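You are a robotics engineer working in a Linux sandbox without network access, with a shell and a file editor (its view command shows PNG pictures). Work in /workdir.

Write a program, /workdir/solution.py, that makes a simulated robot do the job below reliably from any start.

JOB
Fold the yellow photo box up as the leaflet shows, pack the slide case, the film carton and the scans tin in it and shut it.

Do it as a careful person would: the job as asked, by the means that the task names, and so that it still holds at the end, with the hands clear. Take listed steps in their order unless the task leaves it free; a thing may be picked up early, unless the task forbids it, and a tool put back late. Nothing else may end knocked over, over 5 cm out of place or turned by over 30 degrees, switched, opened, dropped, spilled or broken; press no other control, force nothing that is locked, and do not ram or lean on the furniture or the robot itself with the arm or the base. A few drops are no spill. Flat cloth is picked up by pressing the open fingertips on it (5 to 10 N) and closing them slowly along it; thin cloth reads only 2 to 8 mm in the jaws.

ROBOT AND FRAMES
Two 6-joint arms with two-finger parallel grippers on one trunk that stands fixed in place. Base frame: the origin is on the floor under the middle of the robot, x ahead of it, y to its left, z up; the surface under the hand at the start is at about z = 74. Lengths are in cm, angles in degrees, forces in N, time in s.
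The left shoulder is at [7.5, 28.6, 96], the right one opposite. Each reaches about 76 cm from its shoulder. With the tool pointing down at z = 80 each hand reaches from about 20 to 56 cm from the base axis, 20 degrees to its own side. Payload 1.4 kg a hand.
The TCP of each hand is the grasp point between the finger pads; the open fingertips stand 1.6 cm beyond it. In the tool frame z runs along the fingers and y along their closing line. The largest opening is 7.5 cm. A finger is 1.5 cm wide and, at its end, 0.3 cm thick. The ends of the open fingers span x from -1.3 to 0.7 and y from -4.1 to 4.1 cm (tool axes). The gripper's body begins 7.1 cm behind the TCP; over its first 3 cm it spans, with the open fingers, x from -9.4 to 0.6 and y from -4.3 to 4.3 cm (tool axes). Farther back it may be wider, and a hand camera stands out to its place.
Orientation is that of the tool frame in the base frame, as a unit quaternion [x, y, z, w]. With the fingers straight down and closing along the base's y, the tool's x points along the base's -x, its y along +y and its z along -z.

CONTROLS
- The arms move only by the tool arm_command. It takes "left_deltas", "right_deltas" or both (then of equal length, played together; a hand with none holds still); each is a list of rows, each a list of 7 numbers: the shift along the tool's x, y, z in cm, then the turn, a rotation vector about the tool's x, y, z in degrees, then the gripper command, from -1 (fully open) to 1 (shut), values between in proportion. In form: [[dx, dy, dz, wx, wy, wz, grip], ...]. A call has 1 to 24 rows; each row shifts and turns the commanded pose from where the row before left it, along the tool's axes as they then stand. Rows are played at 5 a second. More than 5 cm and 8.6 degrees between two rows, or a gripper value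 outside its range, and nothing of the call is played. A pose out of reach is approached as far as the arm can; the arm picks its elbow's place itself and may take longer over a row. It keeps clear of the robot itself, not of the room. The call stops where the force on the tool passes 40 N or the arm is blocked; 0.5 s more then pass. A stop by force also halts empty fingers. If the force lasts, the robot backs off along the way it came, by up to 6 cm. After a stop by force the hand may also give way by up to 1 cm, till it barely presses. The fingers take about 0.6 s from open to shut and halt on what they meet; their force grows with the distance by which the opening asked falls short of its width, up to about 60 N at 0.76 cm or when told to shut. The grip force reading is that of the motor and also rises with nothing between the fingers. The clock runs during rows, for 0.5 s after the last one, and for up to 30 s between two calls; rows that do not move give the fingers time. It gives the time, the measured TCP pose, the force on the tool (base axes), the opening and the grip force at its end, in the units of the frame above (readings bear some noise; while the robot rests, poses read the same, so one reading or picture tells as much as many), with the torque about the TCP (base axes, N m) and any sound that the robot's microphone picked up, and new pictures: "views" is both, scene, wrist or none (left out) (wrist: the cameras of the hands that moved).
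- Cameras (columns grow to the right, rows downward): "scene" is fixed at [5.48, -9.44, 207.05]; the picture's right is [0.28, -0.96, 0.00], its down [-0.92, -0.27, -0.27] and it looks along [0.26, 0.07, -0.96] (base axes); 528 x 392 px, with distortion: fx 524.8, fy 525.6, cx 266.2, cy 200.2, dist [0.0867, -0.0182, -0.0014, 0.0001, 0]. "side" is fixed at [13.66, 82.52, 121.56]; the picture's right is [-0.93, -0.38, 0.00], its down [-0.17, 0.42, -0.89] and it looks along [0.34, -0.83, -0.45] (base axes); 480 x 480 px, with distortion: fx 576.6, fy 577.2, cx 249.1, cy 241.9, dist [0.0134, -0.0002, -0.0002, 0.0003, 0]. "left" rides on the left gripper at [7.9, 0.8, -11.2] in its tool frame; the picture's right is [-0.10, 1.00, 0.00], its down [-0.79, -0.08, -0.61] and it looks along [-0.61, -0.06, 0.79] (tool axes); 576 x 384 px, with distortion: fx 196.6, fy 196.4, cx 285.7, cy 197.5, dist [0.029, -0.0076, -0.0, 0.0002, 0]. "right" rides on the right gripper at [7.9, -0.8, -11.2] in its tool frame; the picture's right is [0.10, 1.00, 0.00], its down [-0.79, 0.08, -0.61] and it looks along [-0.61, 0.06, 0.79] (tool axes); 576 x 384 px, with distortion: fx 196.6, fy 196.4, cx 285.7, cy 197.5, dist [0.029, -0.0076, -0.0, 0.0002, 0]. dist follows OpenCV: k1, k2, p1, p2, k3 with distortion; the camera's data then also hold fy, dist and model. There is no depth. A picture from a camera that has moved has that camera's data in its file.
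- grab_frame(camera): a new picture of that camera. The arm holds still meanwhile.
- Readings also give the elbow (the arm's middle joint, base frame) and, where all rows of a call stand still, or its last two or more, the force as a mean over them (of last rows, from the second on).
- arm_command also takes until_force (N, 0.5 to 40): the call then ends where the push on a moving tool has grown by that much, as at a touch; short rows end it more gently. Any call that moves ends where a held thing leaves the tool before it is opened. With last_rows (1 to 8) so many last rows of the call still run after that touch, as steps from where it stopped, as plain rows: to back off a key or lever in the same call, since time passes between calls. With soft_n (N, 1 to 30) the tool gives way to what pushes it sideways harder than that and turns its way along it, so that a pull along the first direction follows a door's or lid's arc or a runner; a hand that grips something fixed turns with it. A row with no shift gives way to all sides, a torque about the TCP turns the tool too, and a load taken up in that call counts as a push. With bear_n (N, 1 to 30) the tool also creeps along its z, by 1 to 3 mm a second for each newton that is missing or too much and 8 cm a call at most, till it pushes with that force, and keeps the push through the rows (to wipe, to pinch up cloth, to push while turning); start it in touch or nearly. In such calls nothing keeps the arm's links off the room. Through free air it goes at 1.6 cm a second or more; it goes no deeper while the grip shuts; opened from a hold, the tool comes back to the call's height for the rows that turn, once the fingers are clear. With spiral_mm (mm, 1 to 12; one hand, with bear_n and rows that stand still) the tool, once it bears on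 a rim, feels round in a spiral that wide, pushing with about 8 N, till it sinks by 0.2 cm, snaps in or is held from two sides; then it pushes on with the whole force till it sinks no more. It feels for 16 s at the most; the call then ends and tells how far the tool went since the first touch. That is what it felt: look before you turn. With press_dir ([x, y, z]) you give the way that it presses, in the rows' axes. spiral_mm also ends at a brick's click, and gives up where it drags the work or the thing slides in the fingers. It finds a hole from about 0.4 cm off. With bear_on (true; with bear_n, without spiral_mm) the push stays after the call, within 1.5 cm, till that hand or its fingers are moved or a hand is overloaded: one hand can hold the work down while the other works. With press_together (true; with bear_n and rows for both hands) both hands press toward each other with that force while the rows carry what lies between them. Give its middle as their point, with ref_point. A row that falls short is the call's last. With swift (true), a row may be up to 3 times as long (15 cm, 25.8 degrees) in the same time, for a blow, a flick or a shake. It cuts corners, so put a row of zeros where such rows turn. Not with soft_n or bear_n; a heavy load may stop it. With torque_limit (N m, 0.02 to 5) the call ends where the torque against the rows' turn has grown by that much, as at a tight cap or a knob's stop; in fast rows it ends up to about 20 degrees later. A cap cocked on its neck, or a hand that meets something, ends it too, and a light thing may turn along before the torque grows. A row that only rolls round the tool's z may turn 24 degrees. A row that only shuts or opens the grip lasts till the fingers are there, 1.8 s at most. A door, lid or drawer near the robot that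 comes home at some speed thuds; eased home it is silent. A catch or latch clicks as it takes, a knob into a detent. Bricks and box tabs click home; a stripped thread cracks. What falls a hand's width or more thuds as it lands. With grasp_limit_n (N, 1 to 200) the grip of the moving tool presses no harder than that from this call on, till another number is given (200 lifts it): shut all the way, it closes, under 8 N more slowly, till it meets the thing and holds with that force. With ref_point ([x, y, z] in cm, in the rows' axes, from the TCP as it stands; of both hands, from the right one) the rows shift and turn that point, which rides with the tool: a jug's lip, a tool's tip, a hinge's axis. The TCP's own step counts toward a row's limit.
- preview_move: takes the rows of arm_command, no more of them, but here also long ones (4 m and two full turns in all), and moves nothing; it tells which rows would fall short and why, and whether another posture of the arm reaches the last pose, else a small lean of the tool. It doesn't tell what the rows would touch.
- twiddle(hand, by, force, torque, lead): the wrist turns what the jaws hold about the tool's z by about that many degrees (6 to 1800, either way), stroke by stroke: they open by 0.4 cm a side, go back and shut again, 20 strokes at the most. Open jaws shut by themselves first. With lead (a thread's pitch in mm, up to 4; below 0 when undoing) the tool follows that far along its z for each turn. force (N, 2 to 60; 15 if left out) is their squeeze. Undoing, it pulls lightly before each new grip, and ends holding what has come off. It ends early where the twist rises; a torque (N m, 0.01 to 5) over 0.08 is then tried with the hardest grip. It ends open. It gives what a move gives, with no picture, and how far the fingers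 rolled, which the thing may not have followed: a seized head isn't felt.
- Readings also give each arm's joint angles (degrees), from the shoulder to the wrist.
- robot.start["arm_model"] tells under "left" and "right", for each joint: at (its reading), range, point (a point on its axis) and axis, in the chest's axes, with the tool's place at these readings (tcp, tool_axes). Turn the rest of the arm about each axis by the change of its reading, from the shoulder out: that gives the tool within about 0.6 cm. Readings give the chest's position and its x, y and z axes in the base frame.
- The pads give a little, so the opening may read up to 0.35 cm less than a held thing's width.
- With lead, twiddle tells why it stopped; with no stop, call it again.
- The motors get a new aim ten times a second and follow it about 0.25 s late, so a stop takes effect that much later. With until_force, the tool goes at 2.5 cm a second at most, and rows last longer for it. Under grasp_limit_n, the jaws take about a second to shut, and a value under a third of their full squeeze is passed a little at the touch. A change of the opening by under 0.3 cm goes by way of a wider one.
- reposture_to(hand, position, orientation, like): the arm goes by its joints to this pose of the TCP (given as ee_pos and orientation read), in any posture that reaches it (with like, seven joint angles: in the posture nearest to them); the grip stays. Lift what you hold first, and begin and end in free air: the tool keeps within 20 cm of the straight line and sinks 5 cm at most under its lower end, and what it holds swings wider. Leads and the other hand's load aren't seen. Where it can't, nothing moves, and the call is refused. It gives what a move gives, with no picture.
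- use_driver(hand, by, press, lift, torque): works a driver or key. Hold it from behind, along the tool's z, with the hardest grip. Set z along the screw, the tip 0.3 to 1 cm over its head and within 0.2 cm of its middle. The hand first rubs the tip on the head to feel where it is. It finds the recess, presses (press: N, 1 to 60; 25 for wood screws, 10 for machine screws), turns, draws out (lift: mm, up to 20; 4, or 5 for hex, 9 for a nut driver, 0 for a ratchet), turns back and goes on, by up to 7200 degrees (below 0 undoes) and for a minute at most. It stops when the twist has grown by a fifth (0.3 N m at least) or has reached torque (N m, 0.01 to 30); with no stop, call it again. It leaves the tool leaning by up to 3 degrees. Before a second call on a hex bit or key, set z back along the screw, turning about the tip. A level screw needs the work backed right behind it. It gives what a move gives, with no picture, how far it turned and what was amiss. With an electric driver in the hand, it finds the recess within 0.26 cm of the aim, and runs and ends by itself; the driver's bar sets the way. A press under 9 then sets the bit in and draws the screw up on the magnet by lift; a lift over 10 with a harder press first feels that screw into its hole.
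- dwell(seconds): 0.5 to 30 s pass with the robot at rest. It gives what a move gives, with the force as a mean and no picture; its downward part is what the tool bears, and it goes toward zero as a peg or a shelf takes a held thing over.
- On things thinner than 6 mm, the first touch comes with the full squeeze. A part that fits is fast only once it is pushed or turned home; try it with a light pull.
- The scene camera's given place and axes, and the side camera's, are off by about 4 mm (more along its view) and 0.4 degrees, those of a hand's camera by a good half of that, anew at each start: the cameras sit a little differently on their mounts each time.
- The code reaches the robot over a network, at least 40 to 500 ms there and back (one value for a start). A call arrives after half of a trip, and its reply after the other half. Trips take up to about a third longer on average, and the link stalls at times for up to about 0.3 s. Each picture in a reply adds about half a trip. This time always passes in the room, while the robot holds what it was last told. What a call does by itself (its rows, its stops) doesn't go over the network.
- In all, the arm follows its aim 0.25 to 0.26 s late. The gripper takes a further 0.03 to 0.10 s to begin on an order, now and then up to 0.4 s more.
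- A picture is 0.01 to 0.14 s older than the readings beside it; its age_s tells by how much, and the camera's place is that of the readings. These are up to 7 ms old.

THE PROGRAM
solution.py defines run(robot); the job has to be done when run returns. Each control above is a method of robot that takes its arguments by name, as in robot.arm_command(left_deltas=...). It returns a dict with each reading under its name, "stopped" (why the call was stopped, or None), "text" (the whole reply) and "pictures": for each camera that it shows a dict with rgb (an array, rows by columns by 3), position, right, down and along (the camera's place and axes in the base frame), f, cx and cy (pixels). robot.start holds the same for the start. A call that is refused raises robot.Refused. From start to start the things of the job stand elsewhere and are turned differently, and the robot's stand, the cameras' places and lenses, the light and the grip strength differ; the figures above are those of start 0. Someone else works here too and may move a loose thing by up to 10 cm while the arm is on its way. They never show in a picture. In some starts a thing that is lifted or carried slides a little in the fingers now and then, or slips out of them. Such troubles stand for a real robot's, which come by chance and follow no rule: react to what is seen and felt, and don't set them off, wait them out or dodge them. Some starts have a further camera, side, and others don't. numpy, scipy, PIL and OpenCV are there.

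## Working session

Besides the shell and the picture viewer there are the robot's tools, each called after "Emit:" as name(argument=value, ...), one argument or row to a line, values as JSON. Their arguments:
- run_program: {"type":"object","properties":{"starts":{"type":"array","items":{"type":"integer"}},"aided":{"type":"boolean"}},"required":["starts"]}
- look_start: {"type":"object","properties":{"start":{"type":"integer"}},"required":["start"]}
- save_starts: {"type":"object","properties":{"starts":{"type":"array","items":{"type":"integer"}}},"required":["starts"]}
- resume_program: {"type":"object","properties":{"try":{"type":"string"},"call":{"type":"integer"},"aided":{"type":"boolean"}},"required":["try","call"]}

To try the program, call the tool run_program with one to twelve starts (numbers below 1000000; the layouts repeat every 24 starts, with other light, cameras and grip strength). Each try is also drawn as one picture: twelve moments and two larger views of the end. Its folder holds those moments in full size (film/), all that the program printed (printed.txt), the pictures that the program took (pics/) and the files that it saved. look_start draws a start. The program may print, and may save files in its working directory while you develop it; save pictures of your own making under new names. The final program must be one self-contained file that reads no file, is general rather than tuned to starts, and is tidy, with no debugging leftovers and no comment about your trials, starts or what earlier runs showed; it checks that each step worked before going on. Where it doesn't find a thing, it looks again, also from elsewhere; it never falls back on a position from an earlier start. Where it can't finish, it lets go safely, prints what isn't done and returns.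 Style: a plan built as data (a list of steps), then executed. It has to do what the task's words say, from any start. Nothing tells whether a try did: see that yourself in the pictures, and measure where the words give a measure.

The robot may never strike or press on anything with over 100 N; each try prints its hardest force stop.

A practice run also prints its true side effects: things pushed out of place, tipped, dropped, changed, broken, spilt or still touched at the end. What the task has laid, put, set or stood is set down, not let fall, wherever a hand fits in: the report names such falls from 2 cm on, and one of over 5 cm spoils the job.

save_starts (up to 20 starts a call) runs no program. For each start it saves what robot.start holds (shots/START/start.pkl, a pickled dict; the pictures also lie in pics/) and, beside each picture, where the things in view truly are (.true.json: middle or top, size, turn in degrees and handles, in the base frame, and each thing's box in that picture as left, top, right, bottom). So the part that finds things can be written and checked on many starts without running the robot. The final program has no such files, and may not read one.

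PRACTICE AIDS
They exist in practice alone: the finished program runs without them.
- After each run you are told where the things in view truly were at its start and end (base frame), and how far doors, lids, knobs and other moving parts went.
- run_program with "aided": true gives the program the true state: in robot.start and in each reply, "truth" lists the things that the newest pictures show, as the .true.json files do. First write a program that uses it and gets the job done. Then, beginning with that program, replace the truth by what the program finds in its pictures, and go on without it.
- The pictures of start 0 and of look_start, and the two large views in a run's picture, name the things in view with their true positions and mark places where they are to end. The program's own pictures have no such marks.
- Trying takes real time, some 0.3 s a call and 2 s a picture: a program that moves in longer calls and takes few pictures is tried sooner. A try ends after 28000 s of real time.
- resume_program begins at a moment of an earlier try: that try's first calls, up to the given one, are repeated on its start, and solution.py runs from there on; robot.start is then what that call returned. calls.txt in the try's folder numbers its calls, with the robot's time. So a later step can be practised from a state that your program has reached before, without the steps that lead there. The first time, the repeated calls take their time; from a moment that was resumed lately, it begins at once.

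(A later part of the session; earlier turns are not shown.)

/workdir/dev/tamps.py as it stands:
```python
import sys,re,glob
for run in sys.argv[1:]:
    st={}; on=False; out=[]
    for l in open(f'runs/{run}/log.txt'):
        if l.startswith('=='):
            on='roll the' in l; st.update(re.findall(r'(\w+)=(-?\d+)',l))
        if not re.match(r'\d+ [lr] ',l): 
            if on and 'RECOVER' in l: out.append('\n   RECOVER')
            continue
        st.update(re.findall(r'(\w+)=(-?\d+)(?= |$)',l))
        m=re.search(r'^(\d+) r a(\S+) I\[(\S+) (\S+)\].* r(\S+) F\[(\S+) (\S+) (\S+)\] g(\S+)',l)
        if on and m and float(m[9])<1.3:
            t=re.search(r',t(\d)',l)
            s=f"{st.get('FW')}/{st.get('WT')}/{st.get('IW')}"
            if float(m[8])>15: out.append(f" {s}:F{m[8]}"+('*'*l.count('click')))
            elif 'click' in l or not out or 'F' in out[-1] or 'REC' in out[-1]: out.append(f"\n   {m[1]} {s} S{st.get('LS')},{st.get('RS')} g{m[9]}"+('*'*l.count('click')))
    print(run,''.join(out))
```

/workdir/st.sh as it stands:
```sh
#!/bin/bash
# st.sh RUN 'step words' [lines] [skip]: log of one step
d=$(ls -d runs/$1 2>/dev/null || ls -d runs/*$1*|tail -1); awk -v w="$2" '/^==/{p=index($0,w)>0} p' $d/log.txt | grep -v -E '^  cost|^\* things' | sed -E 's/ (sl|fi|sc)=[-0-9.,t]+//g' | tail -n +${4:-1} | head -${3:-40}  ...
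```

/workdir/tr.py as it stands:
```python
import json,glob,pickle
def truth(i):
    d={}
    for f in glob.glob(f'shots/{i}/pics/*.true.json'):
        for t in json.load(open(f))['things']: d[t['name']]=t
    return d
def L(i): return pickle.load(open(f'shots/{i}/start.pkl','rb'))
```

```bash
cd /workdir && python3 dev/tamps.py $(ls runs | grep -E '^04[89]_') 2>&1 | cut -c1-200
```

```text
048_start25 
   225 90/64/116 S88,88 g0.8 90/63/117:F21 90/63/117:F27 90/63/116:F27 90/70/108:F28 90/70/108:F19 90/70/108:F28
   RECOVER
   258 90/62/117 S89,89 g0.8 90/62/117:F20 90/63/117:F27 90/63/117:F28 90/70/108:F28 90/70/108:F18 90/70/107:F27
   RECOVER
   289 90/62/117 S89,89 g0.8 90/80/100:F19** 90/81/100:F28
048_start27 
   240 90/70/108 S88,88 g1.1 90/70/108:F23 90/70/108:F28 90/70/108:F32 90/70/107:F28 90/70/107:F21 90/71/107:F30
   RECOVER
   RECOVER
   RECOVER
   RECOVER
   354 90/70/110 S90,90 g0.9 90/71/109:F22 90/74/106:F27 90/76/104:F28 90/91/88:F28**
048_start29 
   247 91/56/123 S88,87 g0.9 90/61/119:F18 90/68/112:F23 90/81/99:F26**
048_start32 
   280 90/48/124 S87,87 g1.2 90/60/119:F17 90/80/100:F25**
048_start33 
048_start36 
   280 91/54/124 S87,87 g0.9 90/61/119:F20 90/67/113:F27 90/82/98:F28**
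048_start39 
   234 91/56/123 S88,88 g0.8 90/60/120:F26 90/60/119:F30 90/61/119:F35 90/70/109:F30 90/70/108:F23 90/70/108:F31
   RECOVER
   266 90/59/121 S88,88 g0.8 90/60/119:F23 90/61/119:F27 90/61/119:F31
048_start46 
049_start30 
   321 90/70/108 S88,89 g1.0 90/80/100:F19** 90/81/99:F26
   327 90/82/99 S89,89 g0.9
049_start31 
   303 91/54/124 S87,87 g0.9 90/60/120:F22 90/60/119:F27 90/60/119:F28 90/61/119:F34
   311 90/61/119 S88,88 g0.8 90/62/118:F24 90/62/118:F28 90/62/118:F30
   318 90/62/118 S88,88 g0.9 90/60/119:F24 90/60/119:F28 90/60/119:F30
   325 90/61/119 S88,88 g0.8
   RECOVER
   349 90/58/122 S88,88 g0.8 90/60/120:F21 90/60/119:F27 90/60/119:F29 90/61/119:F32
   357 90/61/119 S88,88 g0.8 90/62/118:F21 90/68/112:F26 90/73/107:F28 90/80/101:F29**
   365 90/80/101 S89,89 g0.9
049_start34 
   245 43/1/29 S91,88 g0.3 90/61/118:F24 90/72/108:F28 90/80/100:F28**
   276 90/80/100 S89,89 g0.9
049_start35 
   RECOVER
   276 91/55/123 S87,87 g0.9 90/60/120:F20 90/60/119:F26 90/60/119:F28 90/61/119:F29
   283 90/61/119 S88,88 g0.8 90/61/118:F21 90/62/118:F26 90/62/118:F29 90/62/118:F30
   291 90/61/118 S88,88 g0.9 90/60/120:F20 90/60/119:F26 90/60/119:F27 90/61/119:F30
   299 90/61/119 S88,88 g0.8
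   RECOVER
   323 90/58/122 S88,89 g0.8 90/61/119:F16 90/72/108:F24 90/78/102:F24 90/80/100:F27**
   331 90/80/100 S89,89 g0.9
049_start38 
   277 91/54/124 S88,90 g0.9 90/60/120:F22 90/60/119:F28 90/60/119:F29
   284 90/60/119 S88,90 g0.8 90/59/120:F21 90/59/120:F28 90/59/120:F28 90/60/120:F33
   292 90/60/120 S88,90 g0.9 90/61/119:F22 90/63/116:F28 90/68/112:F28 90/80/100:F30**
   300 90/80/100 S89,90 g0.9
049_start40 
   227 91/53/124 S87,87 g1.0 90/62/118:F22 90/80/100:F28**
   233 90/81/100 S89,89 g0.9
049_start41 
   228 90/60/120 S88,88 g0.8 90/60/119:F23 90/61/119:F27 90/61/119:F30
   235 90/61/119 S88,88 g0.8 90/62/117:F23 90/62/117:F29 90/62/117:F31
   242 90/63/117 S88,88 g0.9 90/60/119:F25 90/61/119:F28 90/61/119:F32
   249 90/61/118 S88,88 g0.8
   RECOVER
   273 90/58/121 S88,88 g0.8 90/70/110:F23 90/82/99:F27**
   279 90/82/98 S89,89 g0.9
049_start42 
   245 90/69/109 S89,88 g0.9 90/74/106:F19 90/76/105:F26 90/77/104:F27 90/79/102:F29
   253 90/80/101 S89,89 g0.9
   255 90/80/101 S89,89 g0.9** 90/80/100:F21 90/80/100:F25
   259 90/80/100 S89,89 g0.9
049_start43 
   283 90/72/108 S88,88 g0.9 90/80/100:F21** 90/88/92:F27
   289 90/89/91 S89,89 g0.9
049_start44 
   220 90/70/110 S88,88 g0.9 90/69/111:F22 90/70/111:F27 90/70/110:F30
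   227 90/70/110 S88,88 g0.9 90/72/108:F22 90/73/108:F28 90/73/108:F30
   234 90/73/108 S88,88 g0.9 90/70/110:F23 90/70/110:F27 90/70/110:F30
   241 90/71/110 S88,88 g0.9
   RECOVER
   266 90/67/113 S88,89 g0.9 90/80/101:F21** 90/80/100:F28
   272 90/81/100 S89,89 g0.9
049_start47 
   225 90/58/121 S88,88 g0.8 90/60/119:F23 90/61/119:F27 90/61/118:F30
   232 90/62/118 S88,88 g0.8 90/62/118:F25 90/62/118:F29 90/63/117:F32
   239 90/63/117 S88,88 g0.8 90/62/118:F27 90/62/118:F30
   245 90/62/117 S88,88 g0.8
   RECOVER
   269 90/58/121 S89,89 g0.8 90/72/108:F20 90/81/99:F26**
   275 90/81/99 S89,89 g0.9
049_start57 
   RECOVER 90/-5/2:F16
   252 87/-2/4 S79,83 g0.8 90/0/7:F16 90/2/8:F16 90/-1/-1:F16
   256 90/-1/-2 S79,83 g0.6
   RECOVER
   RECOVER
   RECOVER
   RECOVER
   RECOVER
   RECOVER
```

```bash
cd /workdir && grep -rn "preview" --include=*.py . | grep -v "^./runs" | cut -c1-220 | head; grep -rh -i -A2 "fall short\|falls short\|would" runs/00*/printed.txt | cut -c1-400 | head -20; for r in 046_start13 048_start46; do grep -B3 -A2 REFUSED runs/$r/log.txt | cut -c1-200; done
```

```text
./dev/e4.py:25:                r=robot.preview_move(**{h+'_deltas':[row(b.cmd[h],(p0,R),g),row((p0,R),(p,R),g)]})
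./dev/e4.py:31:                r=robot.preview_move(**{h+'_deltas':[row(b.cmd[h],(p0,R),g),row((p0,R),(p,R),g)],o+'_deltas':[row(b.cmd[o],(po,Ro),g),[0.]*6+[g]]})
276 l a0.1 I[-1.5 0.1] O[4.0 0.3] r2 F[-1 1 18] g5.5 
277 l a-0.1 I[-0.8 0.5] O[3.5 3.9] r38 F[-1 1 -0] g5.5 !stopped in row 9 (left hand): the force on the tool passed  LW=23 B=31.5,4.4,-5
278 l a0.1 I[-1.5 1.8] O[5.9 1.4] r-3 F[-1 -1 -0] g7.5 
279 REFUSED reposture_to it found no way there; nothing moved
280 l a-0.0 I[-1.5 1.9] O[5.9 1.5] r-3 F[1 -1 -1] g7.5 
281 look left moved [-0.0 0.3 -0.3] err [0.8 0.0 0.1] 114 LW:70>25(23) 
269 r [-27.0 -17.2 3.6] F[2 -1 -1] g0.0 !heard: thud fi=1.1,-78.9,1.9,108
270 r [-26.0 -17.7 9.8] F[0 1 -2] g0.0 
274 l [8.9 34.5 21.8] F[1 0 1] g6.8 
277 REFUSED reposture_to it found no way there; nothing moved
278 r [-0.9 -28.3 21.2] F[1 -0 -2] g0.0 
279 l [8.9 34.5 21.8] F[2 -1 1] g6.8 
282 REFUSED reposture_to it found no way there; nothing moved
283 l [7.2 -1.7 24.2] F[-3 4 -2] g6.8 
284 l [7.2 -1.8 24.2] F[-3 4 -2] g6.8 
```

```bash
cd /workdir && cat dev/aid.py dev/mock.py | cut -c1-240
```

```text
# ======== development hooks
import traceback,sys,base64,zlib
STATE=None; AID=False; STOP=None; VERB=True
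def tplace(t): return np.array([*t['centre'][:2],t['yaw']])
def restore(tap):
    S=[pickle.loads(zlib.decompress(base64.b64decode(v))) for v in STATE]
    cam=lambda st:0
    st=min(S,key=lambda st:abs(st.get('t',0)-tap.start.get('time_s',0))); tap.n=st['n']; tap.T={**st['T'],**tap.T}
    job=Job.__new__(Job); job.away=Z; job.__dict__.update(st['job']); job.robot=tap; job.belief=Belief.__new__(Belief); job.belief.__dict__.update(st['belief'])
    job.arms=Arms.__new__(Arms); job.arms.__dict__.update(st['arms'],robot=tap,belief=job.belief,reading=tap.start if 'left_ee_pos' in tap.start else tap.dwell(seconds=.5))
    job.things=make_things()
    for t in job.things: t.place,t.packed=st['things'][t.name]
    job.table=Outline.__new__(Outline); job.table.sides=st['table']
    return job,st['left']
def dump(job,left):
    st=dict(belief=job.belief.__dict__,arms={k:v for k,v in job.arms.__dict__.items() if k not in('robot','belief','reading')},job={k:v for k,v in job.__dict__.items() if k not in('robot','belief','arms','things','stroke','table')},
            things={t.name:(t.place,t.packed) for t in job.things},table=job.table.sides,T=job.robot.T,n=job.robot.n,left=left,t=job.arms.reading['time_s'])
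    open(f'state_{job.robot.n}_{left[0].replace(" ","_") if left else "end"}.pkl','wb').write(pickle.dumps(st)); job.robot.save()
def attach(tap,job):
    job.stroke=None
    def hook(name,k,r):
        B=job.belief
        if 'left_ee_pos' not in r or (name=='reposture_to' and not r['stopped']): return
        mv=[x for x in HANDS if x+'_deltas' in k]; mv=[x for x in mv if len(mv)==1 or np.any(np.array(k[x+'_deltas'])[:,:6])] or mv; h=k.get('hand') or (mv[0] if mv else job.stroke.hand if job.stroke and job.stroke.hand else 'left'); p,R=B.
        def at(h): return B.true_pose(h,joints_for(h,np.array(r[h+'_ee_pos']),Rotation.from_quat(r[h+'_orientation']).as_matrix())[0])
        P,Q=at(h); g=r[h+'_finger_gap']; F=np.array(r[h+'_contact_force'])@R; s=job.stroke
        if s is not None and s.hand==h and s.stance is not None: a=s.way_of((p,R),(P,Q),g,-1); b=s.way_of((p,R),(P,Q),g,1); txt=f'a{a[0]:.1f} I{f1(a[1:3])}'+(f' O{f1(b[1:3])}' if g>.3 else '')+f' r{a[3]:.0f} F{f0(F@s.axes)}'
        else: txt=f1((P+Q@[0,0,TIP]-p)@R)+' F'+f0(F)
        txt=h[0]+' '+txt+f' g{g:.1f}'
        if job.arms.leaning: o=OTHER[h]; P,Q=at(o); txt+=' / '+f1((P+Q@[0,0,TIP]-p)@R)+f0(np.array(r[o+'_contact_force'])@R)
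        extra=[l for l in r['text'].split('\n') if not l.startswith(('left_','right_','time_s','chest','left joints','right joints','stops so far','hardest press')) and 'as much as was asked' not in l]
        if extra and ('bear_n' not in k or r['stopped']): txt+=' !'+' | '.join(extra)[:110]
        log(tap.n,txt,tap.changes())
    tap.hook=hook
def f0(v): return '['+' '.join(f'{x:.0f}' for x in v)+']'
def wrap(K,n,pre=None,post=None):
    f=getattr(K,n)
    def g(s,*a,**k):
        t=_time.process_time(); x=pre(s,*a) if pre else None
        r=f(s,*a,**k)
        if post: post(s,r,x if x is not None else _time.process_time()-t,*a)
        return r
    setattr(K,n,g)
def _pre_look(s,name,*hs):
    B=s.belief; pickle.dump((B.__dict__,hs,{h:(s.arms.joints(h),s.arms.gap(h)) for h in HANDS},name),open(f'prior_{s.robot.n+1}.pkl','wb')); return B['box'].copy(),B.angles()
def _post_look(s,v,x,name,*hs):
    B=s.belief; T=s.robot.T; a=B.angles(); b0,a0=x; b=T.get('yellow photo box')
    log(s.robot.n,'look',name,'moved',f1(B['box']-b0),*(['err',f1(B['box']-tplace(b))] if b else []),sum(v[0] for v in B.seen.values()),*[f"{SHORT[n]}:{a0[n]:.0f}>{a[n]:.0f}"+(f"({T[n]['now']:.0f})" if n in T else '') for n in a if (n in T 
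    if AID:
        for n in a:
            if n in T: B.expect(n,T[n]['now'],1)
def _things(s): return ' '.join(t.name[:2]+(f1(t.place) if t.place is not None else '?')+(f"e{f1((t.place-tplace(s.robot.T[t.name])+[0,0,90])%[1e3,1e3,180]-[0,0,90] if 0 else np.r_[t.place[:2]-tplace(s.robot.T[t.name])[:2],(t.place[2]-s.rob
wrap(Worker,'look',_pre_look,_post_look)
wrap(Worker,'view',lambda s,name:pickle.dump((s.belief.__dict__,{h:(s.arms.joints(h),s.arms.gap(h)) for h in HANDS},name,[(t.place,t.packed) for t in s.things]),open(f'view_{s.robot.n+1}.pkl','wb')))
wrap(Worker,'come_over',lambda s,k:(setattr(s,'stroke',k),log('  stance',k.hand,k.stance,s.holding or ''))[0])
wrap(Worker,'within_reach',post=lambda s,r,t,*a:log('  cost %.1f %.1fs'%(r[0],t)))
wrap(Worker,'search',post=lambda s,r,t,*a:log('* things',_things(s)))
wrap(Worker,'survey',post=lambda s,r,t:log('* box',f1(s.belief['box']),'leaflet',f1(s.leaflet),'edge',[int(next((x for x in range(10,60) if s.table.outside(np.array([x,y]))<0),0)) for y in (-25,0,25)],'%.0fs'%t))
wrap(Worker,'recover',lambda s:(log('* RECOVER',LAST[-1:]),setattr(s,'stroke',None))[0])
wrap(Belief,'decide',post=lambda s,r,t,*a:log('* decide',r,*[f'{SHORT[n]}={s[n][0]:.0f}' for n in list(a[1][0])[:3]],getattr(s,'merits','')))
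wrap(Mover,'find_place',post=lambda s,r,t,*a:log('* place',f0(r),'%.0fs'%t))
wrap(Mover,'carry',post=lambda s,r,t,*a:log('* carried',f1(s.belief['box'])))
wrap(Mover,'drag',lambda s,*a:(log('* drag',f1(a[1])),setattr(s,'stroke',None))[0])
wrap(Mover,'spot',post=lambda s,r,t,*a:log('* spot',_things(s) if a[1].packed is None else ''))
wrap(Mover,'plan_transfer',lambda s,*a:setattr(s,'stroke',None),lambda s,r,t,th,tg,c,fl:log('* pack' if fl else '* aside',th.name,r[0],r[0] and f1(s.in_box_frame(r[2]) if fl else r[2]),r[3],r[0] and 'tilt %.0f skew %.0f'%(np.degrees(np.arcc
class Halt(Exception): pass
LAST=[]
def _fi(s,*a): Exception.__init__(s,*a); LAST.append(a[0])
Failed.__init__=_fi
wrap(Job,'hold_ajar',post=lambda s,r,t,k,*a:log('* ajar lift %.2f'%k.lift))
_co=carry_out
def carry_out(job,steps):
    job.stroke=None; dump(job,[s.words for s in steps]); T=job.robot.T
    log('==',steps[0].words,'call',job.robot.n,'t=%.0f'%job.arms.reading['time_s'],*[f"{SHORT[n]}={T[n]['now']:.0f}" for n in SHORT if n in T and abs(T[n]['now'])>3 and VERB])
    if STOP and STOP in steps[0].words: raise Halt()
    _co(job,steps)
_run,_Job=run,Job
def run(robot):
    global Job,make_plan
    tap=Tap(robot)
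    if STATE:
        job,left=restore(tap); _Job.survey=lambda s:None; mp=make_plan
        def make_plan(j): P={s.words:s for s in mp(j)}; return [P[w] for w in left if w in P]
    else: job=_Job(tap)
    attach(tap,job)
    class Job(_Job):
        def __new__(c,r): return job
    try: _run(tap)
    except Halt: pass
    except Exception: log('* CRASH',traceback.format_exc()[-900:]); print('CRASH')
    finally:
        job.__dict__.pop('survey',None); T=tap.T; log('== END call',tap.n,'t=%.0f'%job.arms.reading['time_s'],*[f"{SHORT[n]}={T[n]['now']:.0f}" for n in SHORT if n in T]); tap.grab_frame(camera='scene'); tap.save()
# kinematic mock of the whole job: mock.py START [v]
import sys,os,time,traceback
sys.path.insert(0,'.')
from tr import *
import glob as G
exec(''.join(open(f).read() for f in sorted(G.glob('src/[a-h]_*.py'))))
np.set_printoptions(suppress=True,precision=1,linewidth=200)
i=int(sys.argv[1]); V=len(sys.argv)>2; st=L(i); TR=truth(i)
class Mock:
    Refused=RuntimeError
    def __init__(s): s.start=st; s.s={k:v for k,v in st.items()}; s.s['text']=''; s.s['stopped']=None; s.n=0; s.width=0
    def out(s): s.n+=1; return dict(s.s)
    def arm_command(s,left_deltas=None,right_deltas=None,**k):
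        for h,rows in (('left',left_deltas),('right',right_deltas)):
            if not rows: continue
            assert len(rows)<=24
            p=np.array(s.s[h+'_ee_pos']);R=Rotation.from_quat(s.s[h+'_orientation']).as_matrix()
            for r in rows:
                assert norm(np.array(r[:3]))<=5 and norm(np.array(r[3:6]))<=8.6 and abs(r[6])<=1 and all(type(v)==float for v in r),r
                p=p+R@r[:3];R=R@turn(r[3:6])
            s.s[h+'_ee_pos']=list(p); s.s[h+'_orientation']=list(Rotation.from_matrix(R).as_quat())
            s.s[h+'_finger_gap']=max((1-r[6])*3.75,s.width)
        s.s['time_s']+=.7+.2*len(left_deltas or right_deltas); s.s['heard']='click' if 1 else None
        return s.out()
    def reposture_to(s,hand,position,orientation):
        s.s[hand+'_ee_pos']=list(position); s.s[hand+'_orientation']=list(orientation); s.s['time_s']+=2.5; return s.out()
    def grab_frame(s,camera): return s.out()
    def dwell(s,seconds): s.s['time_s']+=seconds; return s.out()
M=Mock(); W={}
def f1(v): return '['+' '.join(f'{x:.0f}' for x in v)+']'
def say(*a): print(*a,end='\n' if V else ' ',flush=True)
def survey(s):
    views=[s.view(n) for n in ('left','right','scene')]
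    b=TR['yellow photo box']; s.belief.expect('box',[*b['centre'][:2],b['yaw']],[.1]*3)
    s.table=find_table(views[2],s.belief['box']); p,R=s.belief.box(); card=p+s.card(parts=['face'])[::3]@R.T
    for v in views: v.hide(card,np.full(len(card),3.0))
    s.leaflet=find_leaflet(views,s.table,p); s.views=views
    for h in HANDS: s.arms.swing(h,PARK[h])
    for t in s.things:
        T=TR.get(t.name)
        W[t]=np.array([*T['centre'][:2],T['yaw']]) if T else np.array([30.,-30+9*s.things.index(t),0]); t.place=W[t]
    say(f'#{i}',f1(s.belief['box']),*[f1(t.place) for t in s.things if V])
    Worker.view=lambda s,n:None
Worker.survey=survey
def look(s,n,*h):
    for k in h: s.belief.expect(k,s.belief[k][0]+(15 if s.belief[k][0]>60 and 'wall' not in k and 'ear' not in k else 12 if k=='inner wall' else 0))
    for k in HINGES:
        if 'side' in k and s.belief[k][0]>79: s.belief.expect(k,84)
        if 'wing' in k and s.belief[k][0]>88: s.belief.expect(k,92)
Worker.look=look
def watch(s,v):
    for t in s.things:
        if t.packed is None: t.place=W[t]
Worker.watch=watch
def spot(s,h,t): W[t]=t.place; M.width=t.size[1]-.1 if M.width==0 and not getattr(t,'up',0) else 0; t.up=bool(M.width)
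Mover.spot=spot
def decide(s,v,g):
    for k,a in g[0].items(): s.expect(k,a)
    return 0
Belief.decide=decide
def wrap(K,n,pre=None,post=None):
    f=getattr(K,n)
    def g(s,*a,**k):
        t=time.time()
        if pre: pre(s,*a)
        r=f(s,*a,**k)
        if post: post(s,r,time.time()-t,*a)
        return r
    setattr(K,n,g)
wrap(Mover,'find_place',post=lambda s,r,t,steps:say(f'<{steps[0].words}> place',f1(r),f'{t:.0f}s'))
wrap(Mover,'carry',post=lambda s,r,t,p:say('c' if norm(p-s.belief['box'])<.1 else 'c'+f1(s.belief['box'])))
def dr(s,spots,way,what):
    say('DRAG',what if what=='box' else what.name[:5],f1(way))
    if what!='box': W[what]=W[what]+way
wrap(Mover,'drag',pre=dr)
wrap(Mover,'plan_transfer',post=lambda s,r,t,th,tg,c,fl:say(('P' if fl else 'A')+th.name[:2]+str(r[0])[0]+(f1(r[2][:2]) if r[0] and not fl else '')+('h' if r[3]==12 else '')))
LAST=[]
def _fi(s,*a): Exception.__init__(s,*a); LAST.append(a[0])
Failed.__init__=_fi
wrap(Worker,'recover',pre=lambda s:say('RECOVER',LAST[-1:]))
if V: wrap(Worker,'within_reach',post=lambda s,r,t,k:say('   cost %.1f'%r[0],r[1],f'{t:.1f}s'))
def rl(s,steps):
    k=steps[0].stroke
    if V: say('reloc',steps[0].words,f1(s.belief['box']),s.consider(k,s.belief.box(),s.things)[0],[s.consider(k,s.belief.box(),[u for u in s.things if u is not t])[0] for t in s.things],s.supported(k,s.belief['box']),*[f1(t.place) for t in 
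wrap(Mover,'relocate',pre=rl)
co=carry_out
def carry_out(job,steps):
    if V: say('==',steps[0].words,M.s['time_s'])
    co(job,steps)
t0=time.time()
try: run(M); print(f'calls {M.n} sim {M.s["time_s"]:.0f} cpu {time.time()-t0:.0f}')
except Exception: print(''.join(traceback.format_exc().splitlines(True)[-9:]))
```

```bash
cd /workdir && W=150 ./st.sh 049_start35 'roll the' 75 | cut -c1-150; echo; W=150 ./st.sh 049_start57 'roll the' 45 | cut -c1-150
```

```text
== roll the inner wall over the ears call 248 t=472 LS=82 RS=84 LFE=96 RFE=91 LBE=91 RBE=88 FW=43 IW=23
249 r [-4.2 10.2 4.8] F[-1 -3 -3] g0.0 !right hand out of reach, approached as far as the arm can: row 4 (row 4: the arm would meet the other arm; sho
250 REFUSED reposture_to it found no way there; nothing moved
251 l [8.1 0.1 9.4] F[-4 2 -1] g5.5 !left hand out of reach, approached as far as the arm can: row 1 (row 1: the arm would meet the other arm; shor 
* RECOVER ['the left arm cannot get there']
252 r [-4.3 10.1 4.9] F[-2 -4 -3] g0.0 !right hand out of reach, approached as far as the arm can: row 1 (row 1: the arm would meet the other arm; sho
257 look scene moved [0.1 0.2 -0.3] err [-0.4 0.1 -0.1] 449 FW:52>46(43) IW:20>19(23) 
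260 l [-0.0 4.1 12.6] F[0 -0 1] g7.5 
261 look left moved [-0.2 0.1 0.0] err [-0.6 0.2 -0.1] 157 
262 l [-0.0 4.1 7.5] F[-1 0 1] g7.5 
263 l [-0.0 4.0 5.5] F[-0 0 2] g7.5 
264 l [-0.0 2.5 4.8] F[-3 -1 13] g7.4 LS=86 RS=88 LBE=109 RBE=111
  stance right [  5.3   0.    0.  180. ] left
266 r a0.1 I[8.1 10.6] O[13.0 7.2] r-34 F[-1 -0 -0] g6.0 LS=90 RS=91 LBE=115 RBE=121
267 look right moved [0.0 -0.1 0.1] err [-0.6 0.1 -0.0] 418 LS:83>83(91) LBE:91>91(116) RBE:88>88(121) LS=91 RS=92 LBE=116
268 r a0.0 I[7.5 7.7] O[12.4 4.3] r-34 F[-1 0 1] g6.0 LS=92 LBE=118 RBE=124
269 r a-0.2 I[-3.6 4.8] O[1.7 4.0] r-8 F[0 1 3] g5.4 FW=90 WT=17 IW=91
270 r a-0.2 I[-3.3 4.1] O[0.9 3.8] r-4 F[1 1 4] g4.2 FW=89 WT=16 IW=105
271 l [0.2 2.9 9.8] F[1 1 -2] g7.5 LS=88 RS=85 LBE=91 RBE=89 FW=88 IW=107
272 r a-0.2 I[-3.6 3.1] O[0.1 3.1] r-0 F[2 2 3] g3.7 LS=84 RS=84 LFE=90 RFE=90 FW=90 WT=13 IW=117 B=38.9,4.6,-5
273 r a-0.1 I[-3.2 2.7] O[0.1 2.7] r-0 F[-2 1 16] g3.2 RS=85 WT=18 IW=119 B=38.9,4.6,-6
274 r a-0.2 I[-2.7 2.2] O[0.1 2.1] r-1 F[1 1 11] g2.9 LS=85 RS=86 RBE=88 WT=27 IW=120 B=38.9,4.5,-5
275 r a-0.1 I[-1.5 2.0] O[0.1 2.0] r-1 F[-1 -0 4] g1.5 LS=87 RS=87 WT=42 IW=125 BW=-1
276 r a-0.1 I[-0.8 1.9] O[0.1 1.9] r-1 F[0 1 1] g0.9 FW=91 WT=55 IW=123 B=38.9,4.6,-5,z74.3,t1
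277 r a-0.1 I[-0.8 2.1] O[0.0 2.1] r-0 F[2 2 6] g0.9 LS=88 RS=88 FW=90 WT=59 IW=120 B=39.3,4.7,-5,t1
278 r a-0.1 I[-0.8 2.1] O[0.1 2.1] r-0 F[2 1 7] g0.8 
279 r a0.1 I[-0.8 2.2] O[0.1 2.2] r-0 F[3 0 20] g0.8 WT=60 B=39.2,4.7,-5,z74.3,t1
280 r a0.2 I[-0.6 1.9] O[0.3 1.9] r0 F[3 1 26] g0.8 IW=119 BW=0 B=39.2,4.6,-5,t1
281 r a0.2 I[-0.5 1.6] O[0.3 1.6] r0 F[1 -1 28] g0.8 BW=-1
282 r a0.3 I[-0.5 1.4] O[0.3 1.5] r1 F[1 0 29] g0.8 WT=61 B=39.2,4.6,-5
283 r a0.6 I[-0.8 2.2] O[0.1 2.2] r0 F[-3 -2 3] g0.8 BW=0 B=38.7,4.4,-6,z74.3,t1
284 r a0.6 I[-0.8 2.2] O[0.1 2.2] r0 F[-2 -1 3] g0.8 
285 r a0.4 I[-1.1 2.2] O[-0.2 2.2] r3 F[2 3 4] g0.9 B=39.0,4.9,-6,z74.3,t1
286 r a0.5 I[-1.0 2.2] O[-0.2 2.2] r3 F[1 2 3] g0.9 
287 r a0.3 I[-0.9 2.3] O[-0.1 2.4] r3 F[0 -1 21] g0.9 IW=118 B=39.0,4.8,-6,z74.4,t1
288 r a0.4 I[-1.0 2.1] O[-0.1 2.2] r4 F[3 2 26] g0.9 WT=62 B=39.0,4.8,-6,z74.4,t2
289 r a0.5 I[-0.9 1.9] O[0.0 2.0] r4 F[1 1 29] g0.9 
290 r a0.6 I[-0.8 1.7] O[0.1 1.7] r4 F[1 1 30] g0.9 B=39.0,4.8,-6,z74.4,t1
291 r a0.5 I[-1.0 2.2] O[-0.2 2.2] r3 F[-5 -2 4] g0.9 WT=61 B=38.9,4.8,-6,t1
292 r a0.6 I[-1.0 2.2] O[-0.2 2.3] r3 F[-5 -2 4] g0.9 B=38.9,4.8,-6,z74.3,t1
293 r a0.6 I[-0.8 2.3] O[0.1 2.2] r-3 F[-3 -2 3] g0.8 WT=60 IW=119 BW=-1 B=38.6,4.6,-6,z74.7,t4
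294 r a0.6 I[-0.8 2.2] O[0.0 2.2] r-3 F[-2 -2 3] g0.8 IW=120 B=38.6,4.7,-6,z74.8,t4
295 r a0.5 I[-0.5 2.4] O[0.3 2.4] r-2 F[4 1 20] g0.8 B=38.5,4.6,-5,z74.7,t3
296 r a0.6 I[-0.4 2.2] O[0.5 2.1] r-2 F[3 0 26] g0.8 IW=119
297 r a0.7 I[-0.3 1.9] O[0.5 1.8] r-2 F[2 -0 27] g0.8 B=38.6,4.6,-5,z74.7,t3
298 r a0.7 I[-0.3 1.7] O[0.6 1.7] r-1 F[4 1 30] g0.8 WT=61
299 r a0.7 I[-0.7 2.2] O[0.2 2.2] r-2 F[-4 -2 4] g0.8 B=38.7,4.3,-7,z74.6,t3
300 r a0.2 I[-1.6 2.0] O[0.9 2.0] r-0 F[3 2 2] g2.5 LBE=90 FW=89 WT=50 IW=107 BW=0 B=38.9,3.9,-6
301 r a-0.2 I[-1.9 8.7] O[2.1 8.8] r0 F[-3 -3 0] g4.0 LS=82 RS=84 LFE=87 RFE=88 FW=52 WT=35 IW=72 B=38.7,4.0,-7
* decide 0 FW=83 WT=82 IW=102 
* RECOVER ['the tabs of the inner wall have not clicked in']
305 look scene moved [0.3 0.3 0.5] err [-0.5 -0.2 1.5] 439 FW:83>58(52) WT:82>81(35) IW:102>101(72) LBE:88>85(90) RS:89>90(84) 
308 l [-0.0 4.1 12.6] F[-0 1 1] g7.5 
309 look left moved [-0.0 -0.3 -0.1] err [-0.5 -0.5 1.5] 176 FW:58>57(52) WT:81>81(35) IW:101>101(72) LBE:85>84(90) RS:90>91(84) RFE:92>93(88) RBE:85>
310 l [-0.1 4.0 7.5] F[-2 1 1] g7.5 
311 l [0.1 4.0 5.6] F[0 0 0] g7.5 
312 l [-0.0 2.6 4.7] F[-3 -1 13] g7.4 LS=87 RS=89 LBE=107 RBE=112
  stance right [  5.3   0.    0.  180. ] left
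314 r a0.1 I[8.0 10.7] O[12.9 7.3] r-34 F[1 -1 0] g6.0 LS=92 RS=92 LFE=88 LBE=114 RBE=124 B=38.8,4.0,-7
315 look right moved [-0.1 0.3 -0.3] err [-0.7 -0.2 1.1] 394 FW:57>50(52) WT:81>80(35) IW:101>100(72) LS:80>81(92) LFE:86>84(89) LBE:84>87(115) RBE:83
316 r a-0.1 I[-1.7 6.9] O[4.4 2.6] r-35 F[-1 1 0] g7.5 LBE=116 RBE=126
317 r a-0.0 I[-6.1 5.9] O[-0.6 3.9] r-20 F[2 3 2] g5.8 LFE=90 RFE=90 LBE=120 RBE=129 FW=87 IW=71 B=38.8,4.5,-9
318 r a-0.1 I[-3.5 4.2] O[0.7 3.9] r-5 F[1 1 4] g4.2 FW=75 WT=40 IW=83
319 l [0.5 2.6 9.9] F[1 1 -2] g7.5 LBE=91 RBE=89 FW=76 WT=38 IW=85
320 r a-0.0 I[-3.6 3.8] O[0.3 3.8] r-0 F[-0 2 17] g3.9 FW=79 WT=19 IW=106
321 r a-0.0 I[-3.2 2.2] O[0.0 2.2] r-1 F[1 1 2] g3.2 LS=90 RS=90 LFE=89 RFE=89 RBE=88 FW=87 WT=41 IW=105 B=38.7,4.1,-8
322 r a-0.1 I[-2.4 1.7] O[0.0 1.7] r-0 F[-2 -1 3] g2.4 LS=89 RS=89 LFE=90 RFE=90 FW=89 WT=49 IW=110 B=38.6,4.1,-7
323 r a0.1 I[-0.6 1.6] O[0.2 1.6] r0 F[-0 -0 -1] g0.8 LS=88 LBE=90 FW=90 WT=58 IW=122 BW=-1 B=38.3,4.0,-6,z74.3,t1
324 r a0.0 I[-0.6 1.6] O[0.2 1.6] r0 F[-1 -0 -2] g0.8 
325 r a-0.6 I[-0.7 1.7] O[0.1 1.7] r-1 F[2 2 3] g0.9 WT=59 IW=120 B=39.4,4.1,-6,z74.3,t1
326 r a-0.0 I[-0.6 1.8] O[0.3 1.8] r-0 F[2 2 0] g0.9 LS=89 WT=60 B=39.0,3.9,-6,z74.3,t1
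327 r a-0.1 I[-0.5 1.8] O[0.4 1.8] r0 F[3 2 16] g0.9 WT=61 IW=119 BW=0
328 r a0.1 I[-0.5 1.6] O[0.5 1.6] r1 F[2 2 24] g0.9 LS=88 WT=72 IW=108
329 r a0.1 I[-0.5 1.5] O[0.5 1.5] r1 F[3 0 24] g0.9 LS=89 WT=78 IW=102 B=39.0,3.9,-6
330 r a0.2 I[-0.4 1.2] O[0.5 1.2] r1 F[3 1 27] g0.9 !heard: click, click WT=80 IW=100

== roll the inner wall over the ears call 214 t=441 LS=82 RS=83 LFE=97 RFE=80 LBE=95 RBE=88 FW=16 IW=24
215 l [6.4 12.1 8.7] F[0 1 -1] g0.0 
218 l [0.1 4.1 12.5] F[0 -0 -0] g7.5 
219 look left moved [0.5 0.6 -0.4] err [-0.9 -0.4 -1.1] 135 FW:44>44(16) IW:18>19(24) LS:89>89(82) RS:84>80(83) RFE:93>93(80) 
220 l [-0.0 4.1 7.5] F[0 -0 0] g7.5 
221 l [-0.0 4.0 7.5] F[-3 -0 1] g7.5 
222 l [-0.1 4.1 5.6] F[0 1 2] g7.5 
223 l [-0.1 2.5 5.2] F[-2 -2 13] g7.4 LS=90 RS=88 LBE=114 RBE=110 B=36.8,2.8,-1
  stance right [  5.3   0.    0.  180. ] left
225 r a0.1 I[8.1 10.7] O[13.0 7.3] r-34 F[0 -0 1] g6.0 LS=92 RS=90 LBE=119 RBE=117
226 look right moved [0.9 -2.9 2.2] err [0.3 -3.4 1.1] 254 FW:44>44(16) IW:19>19(24) LBE:94>94(119) RS:80>80(90) RFE:93>93(80) RBE:86>86(117) 
* RECOVER ['the box has moved']
227 l [-0.3 5.7 11.0] F[-1 1 -1] g7.5 LS=83 RS=84 LBE=95 RBE=88 B=37.0,3.0,0
230 look scene moved [0.2 3.9 0.3] err [0.3 0.3 0.4] 518 FW:44>27(16) IW:19>11(24) LS:90>85(83) LBE:94>89(95) RS:80>85(84) RFE:93>94(80) 
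233 l [-0.0 4.1 12.6] F[-1 0 1] g7.5 
234 look left moved [-0.3 0.1 0.1] err [-0.0 0.3 0.5] 171 FW:27>25(16) IW:11>13(24) LBE:89>89(95) RFE:94>93(80) RBE:84>81(88) 
235 l [-0.0 4.1 7.4] F[1 -0 -0] g7.5 
236 l [0.2 4.0 7.6] F[-1 0 -0] g7.5 
237 l [-0.0 4.1 5.6] F[-0 -0 3] g7.5 
238 l [0.0 2.4 5.1] F[-4 -2 12] g7.4 LS=90 RS=89 LBE=115 RBE=114 B=36.9,3.0,0
  stance right [  5.3   0.    0.  180. ] left
240 r a-0.0 I[8.1 10.6] O[13.1 7.3] r-34 F[-0 -0 1] g6.0 LS=92 RS=90 LBE=119 RBE=121 FW=14
241 look right moved [0.1 0.0 -0.1] err [0.2 0.4 0.4] 317 FW:25>21(14) IW:13>19(24) LS:85>84(92) LBE:89>89(119) RFE:93>92(80) RBE:81>81(121) 
242 r a-0.1 I[7.5 7.7] O[12.4 4.3] r-35 F[1 0 1] g6.0 RFE=81 FW=13
243 r a0.2 I[-2.5 4.4] O[2.9 3.9] r-5 F[3 3 1] g5.5 RS=92 RFE=89 LBE=122 RBE=126 FW=54 WT=2 IW=25 B=36.9,3.1,0
244 r a0.2 I[-2.0 3.8] O[2.2 3.7] r-1 F[3 4 1] g4.2 FW=61
245 l [0.3 2.7 10.5] F[0 0 -1] g7.5 LS=88 RS=84 LFE=86 LBE=95 RBE=88 FW=54 IW=26 BW=1 B=37.2,4.2,-1,t1
246 r a-0.0 I[-3.2 3.0] O[0.4 3.0] r1 F[2 2 2] g3.6 LS=86 LFE=85 RBE=87 FW=56 WT=3 IW=28 BW=0 B=37.4,5.4,-1
247 r a-0.1 I[-3.2 2.3] O[0.4 2.3] r0 F[-2 0 12] g3.6 LS=84 LFE=84 LBE=94 FW=55 BW=-1 B=37.4,5.5,-1
248 r a-0.0 I[-2.8 2.3] O[0.5 2.2] r-1 F[-2 -0 17] g3.3 LS=83 FW=61 WT=4 BW=-2 LID=-2 B=37.4,5.4,-1,z75.1,t7
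249 r a-0.1 I[-2.1 2.6] O[0.1 2.5] r-2 F[-0 -2 17] g2.2 LS=81 LFE=88 LBE=95 FW=81 WT=3 IW=21 B=37.4,5.0,-1,z76.9,t21
250 r a-0.2 I[-2.0 2.9] O[-0.7 2.8] r-3 F[0 -0 22] g1.3 LFE=90 RFE=90 FW=90 WT=0 IW=14
251 r a-3.1 I[-2.7 4.0] O[-2.1 3.9] r-3 F[3 -2 16] g0.7 !stopped in row 5 (right hand): the force on the tool passed its limit at 47 N (the readings a
252 r a-3.2 I[-3.0 3.8] O[-2.2 3.8] r-4 F[-0 -2 14] g0.8 LS=79 RS=83 LFE=89 RFE=94 FW=87 WT=-2 IW=4 BW=-3 B=40.4,5.9,2,z74.7,t4
253 r a-3.6 I[-2.3 4.5] O[-1.4 4.5] r-2 F[2 -1 16] g0.9 !stopped in row 7 (right hand): the force on the tool passed its limit at 44 N (the readings a
254 r a-3.8 I[-2.1 4.9] O[-1.1 4.8] r-2 F[2 -1 16] g1.0 !stopped in row 6 (right hand): the force on the tool passed its limit at 47 N (the readings a
255 r a-3.9 I[-2.7 5.0] O[-2.1 4.9] r-4 F[3 -1 16] g0.6 WT=-1 IW=-1 BW=-2 B=40.7,5.7,3,z75.6,t8
256 r a-4.0 I[-3.1 5.2] O[-2.5 5.1] r-3 F[2 -2 15] g0.6 !stopped in row 4 (right hand): the force on the tool passed its limit at 54 N (the readings a
257 r a-3.7 I[-2.8 4.9] O[-2.0 4.9] r-2 F[4 2 8] g0.8 LS=78 WT=0 IW=9 LID=-1 B=41.3,6.1,1,z76.1,t15
258 r a-3.9 I[-2.5 5.1] O[-1.6 5.1] r-0 F[2 -0 12] g0.8 !stopped in row 9 (right hand): the force on the tool passed its limit at 42 N (the readings a
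259 r a-3.5 I[-2.1 4.8] O[-1.1 4.8] r1 F[1 0 13] g1.0 !stopped in row 7 (right hand): the force on the tool passed its limit at 48 N (the readings are
260 r a-3.6 I[-2.1 4.9] O[-1.3 4.9] r0 F[2 1 11] g0.8 LFE=90 LBE=96 FW=90 WT=6 IW=18 B=41.6,5.7,0,z77.4,t25
261 r a-3.5 I[-2.1 4.9] O[-1.3 4.8] r-4 F[2 2 14] g0.7 !stopped in row 3 (right hand): the force on the tool passed its limit at 62 N (the readings ar
262 r a-3.4 I[-1.9 4.8] O[-1.1 4.8] r-3 F[-3 -1 15] g0.8 IW=18 LID=-2 B=41.6,5.5,0,z77.8,t29
263 r a-3.7 I[-1.7 4.8] O[-0.9 4.7] r-3 F[1 -0 14] g0.8 !stopped in row 8 (right hand): the force on the tool passed its limit at 44 N (the readings a
```

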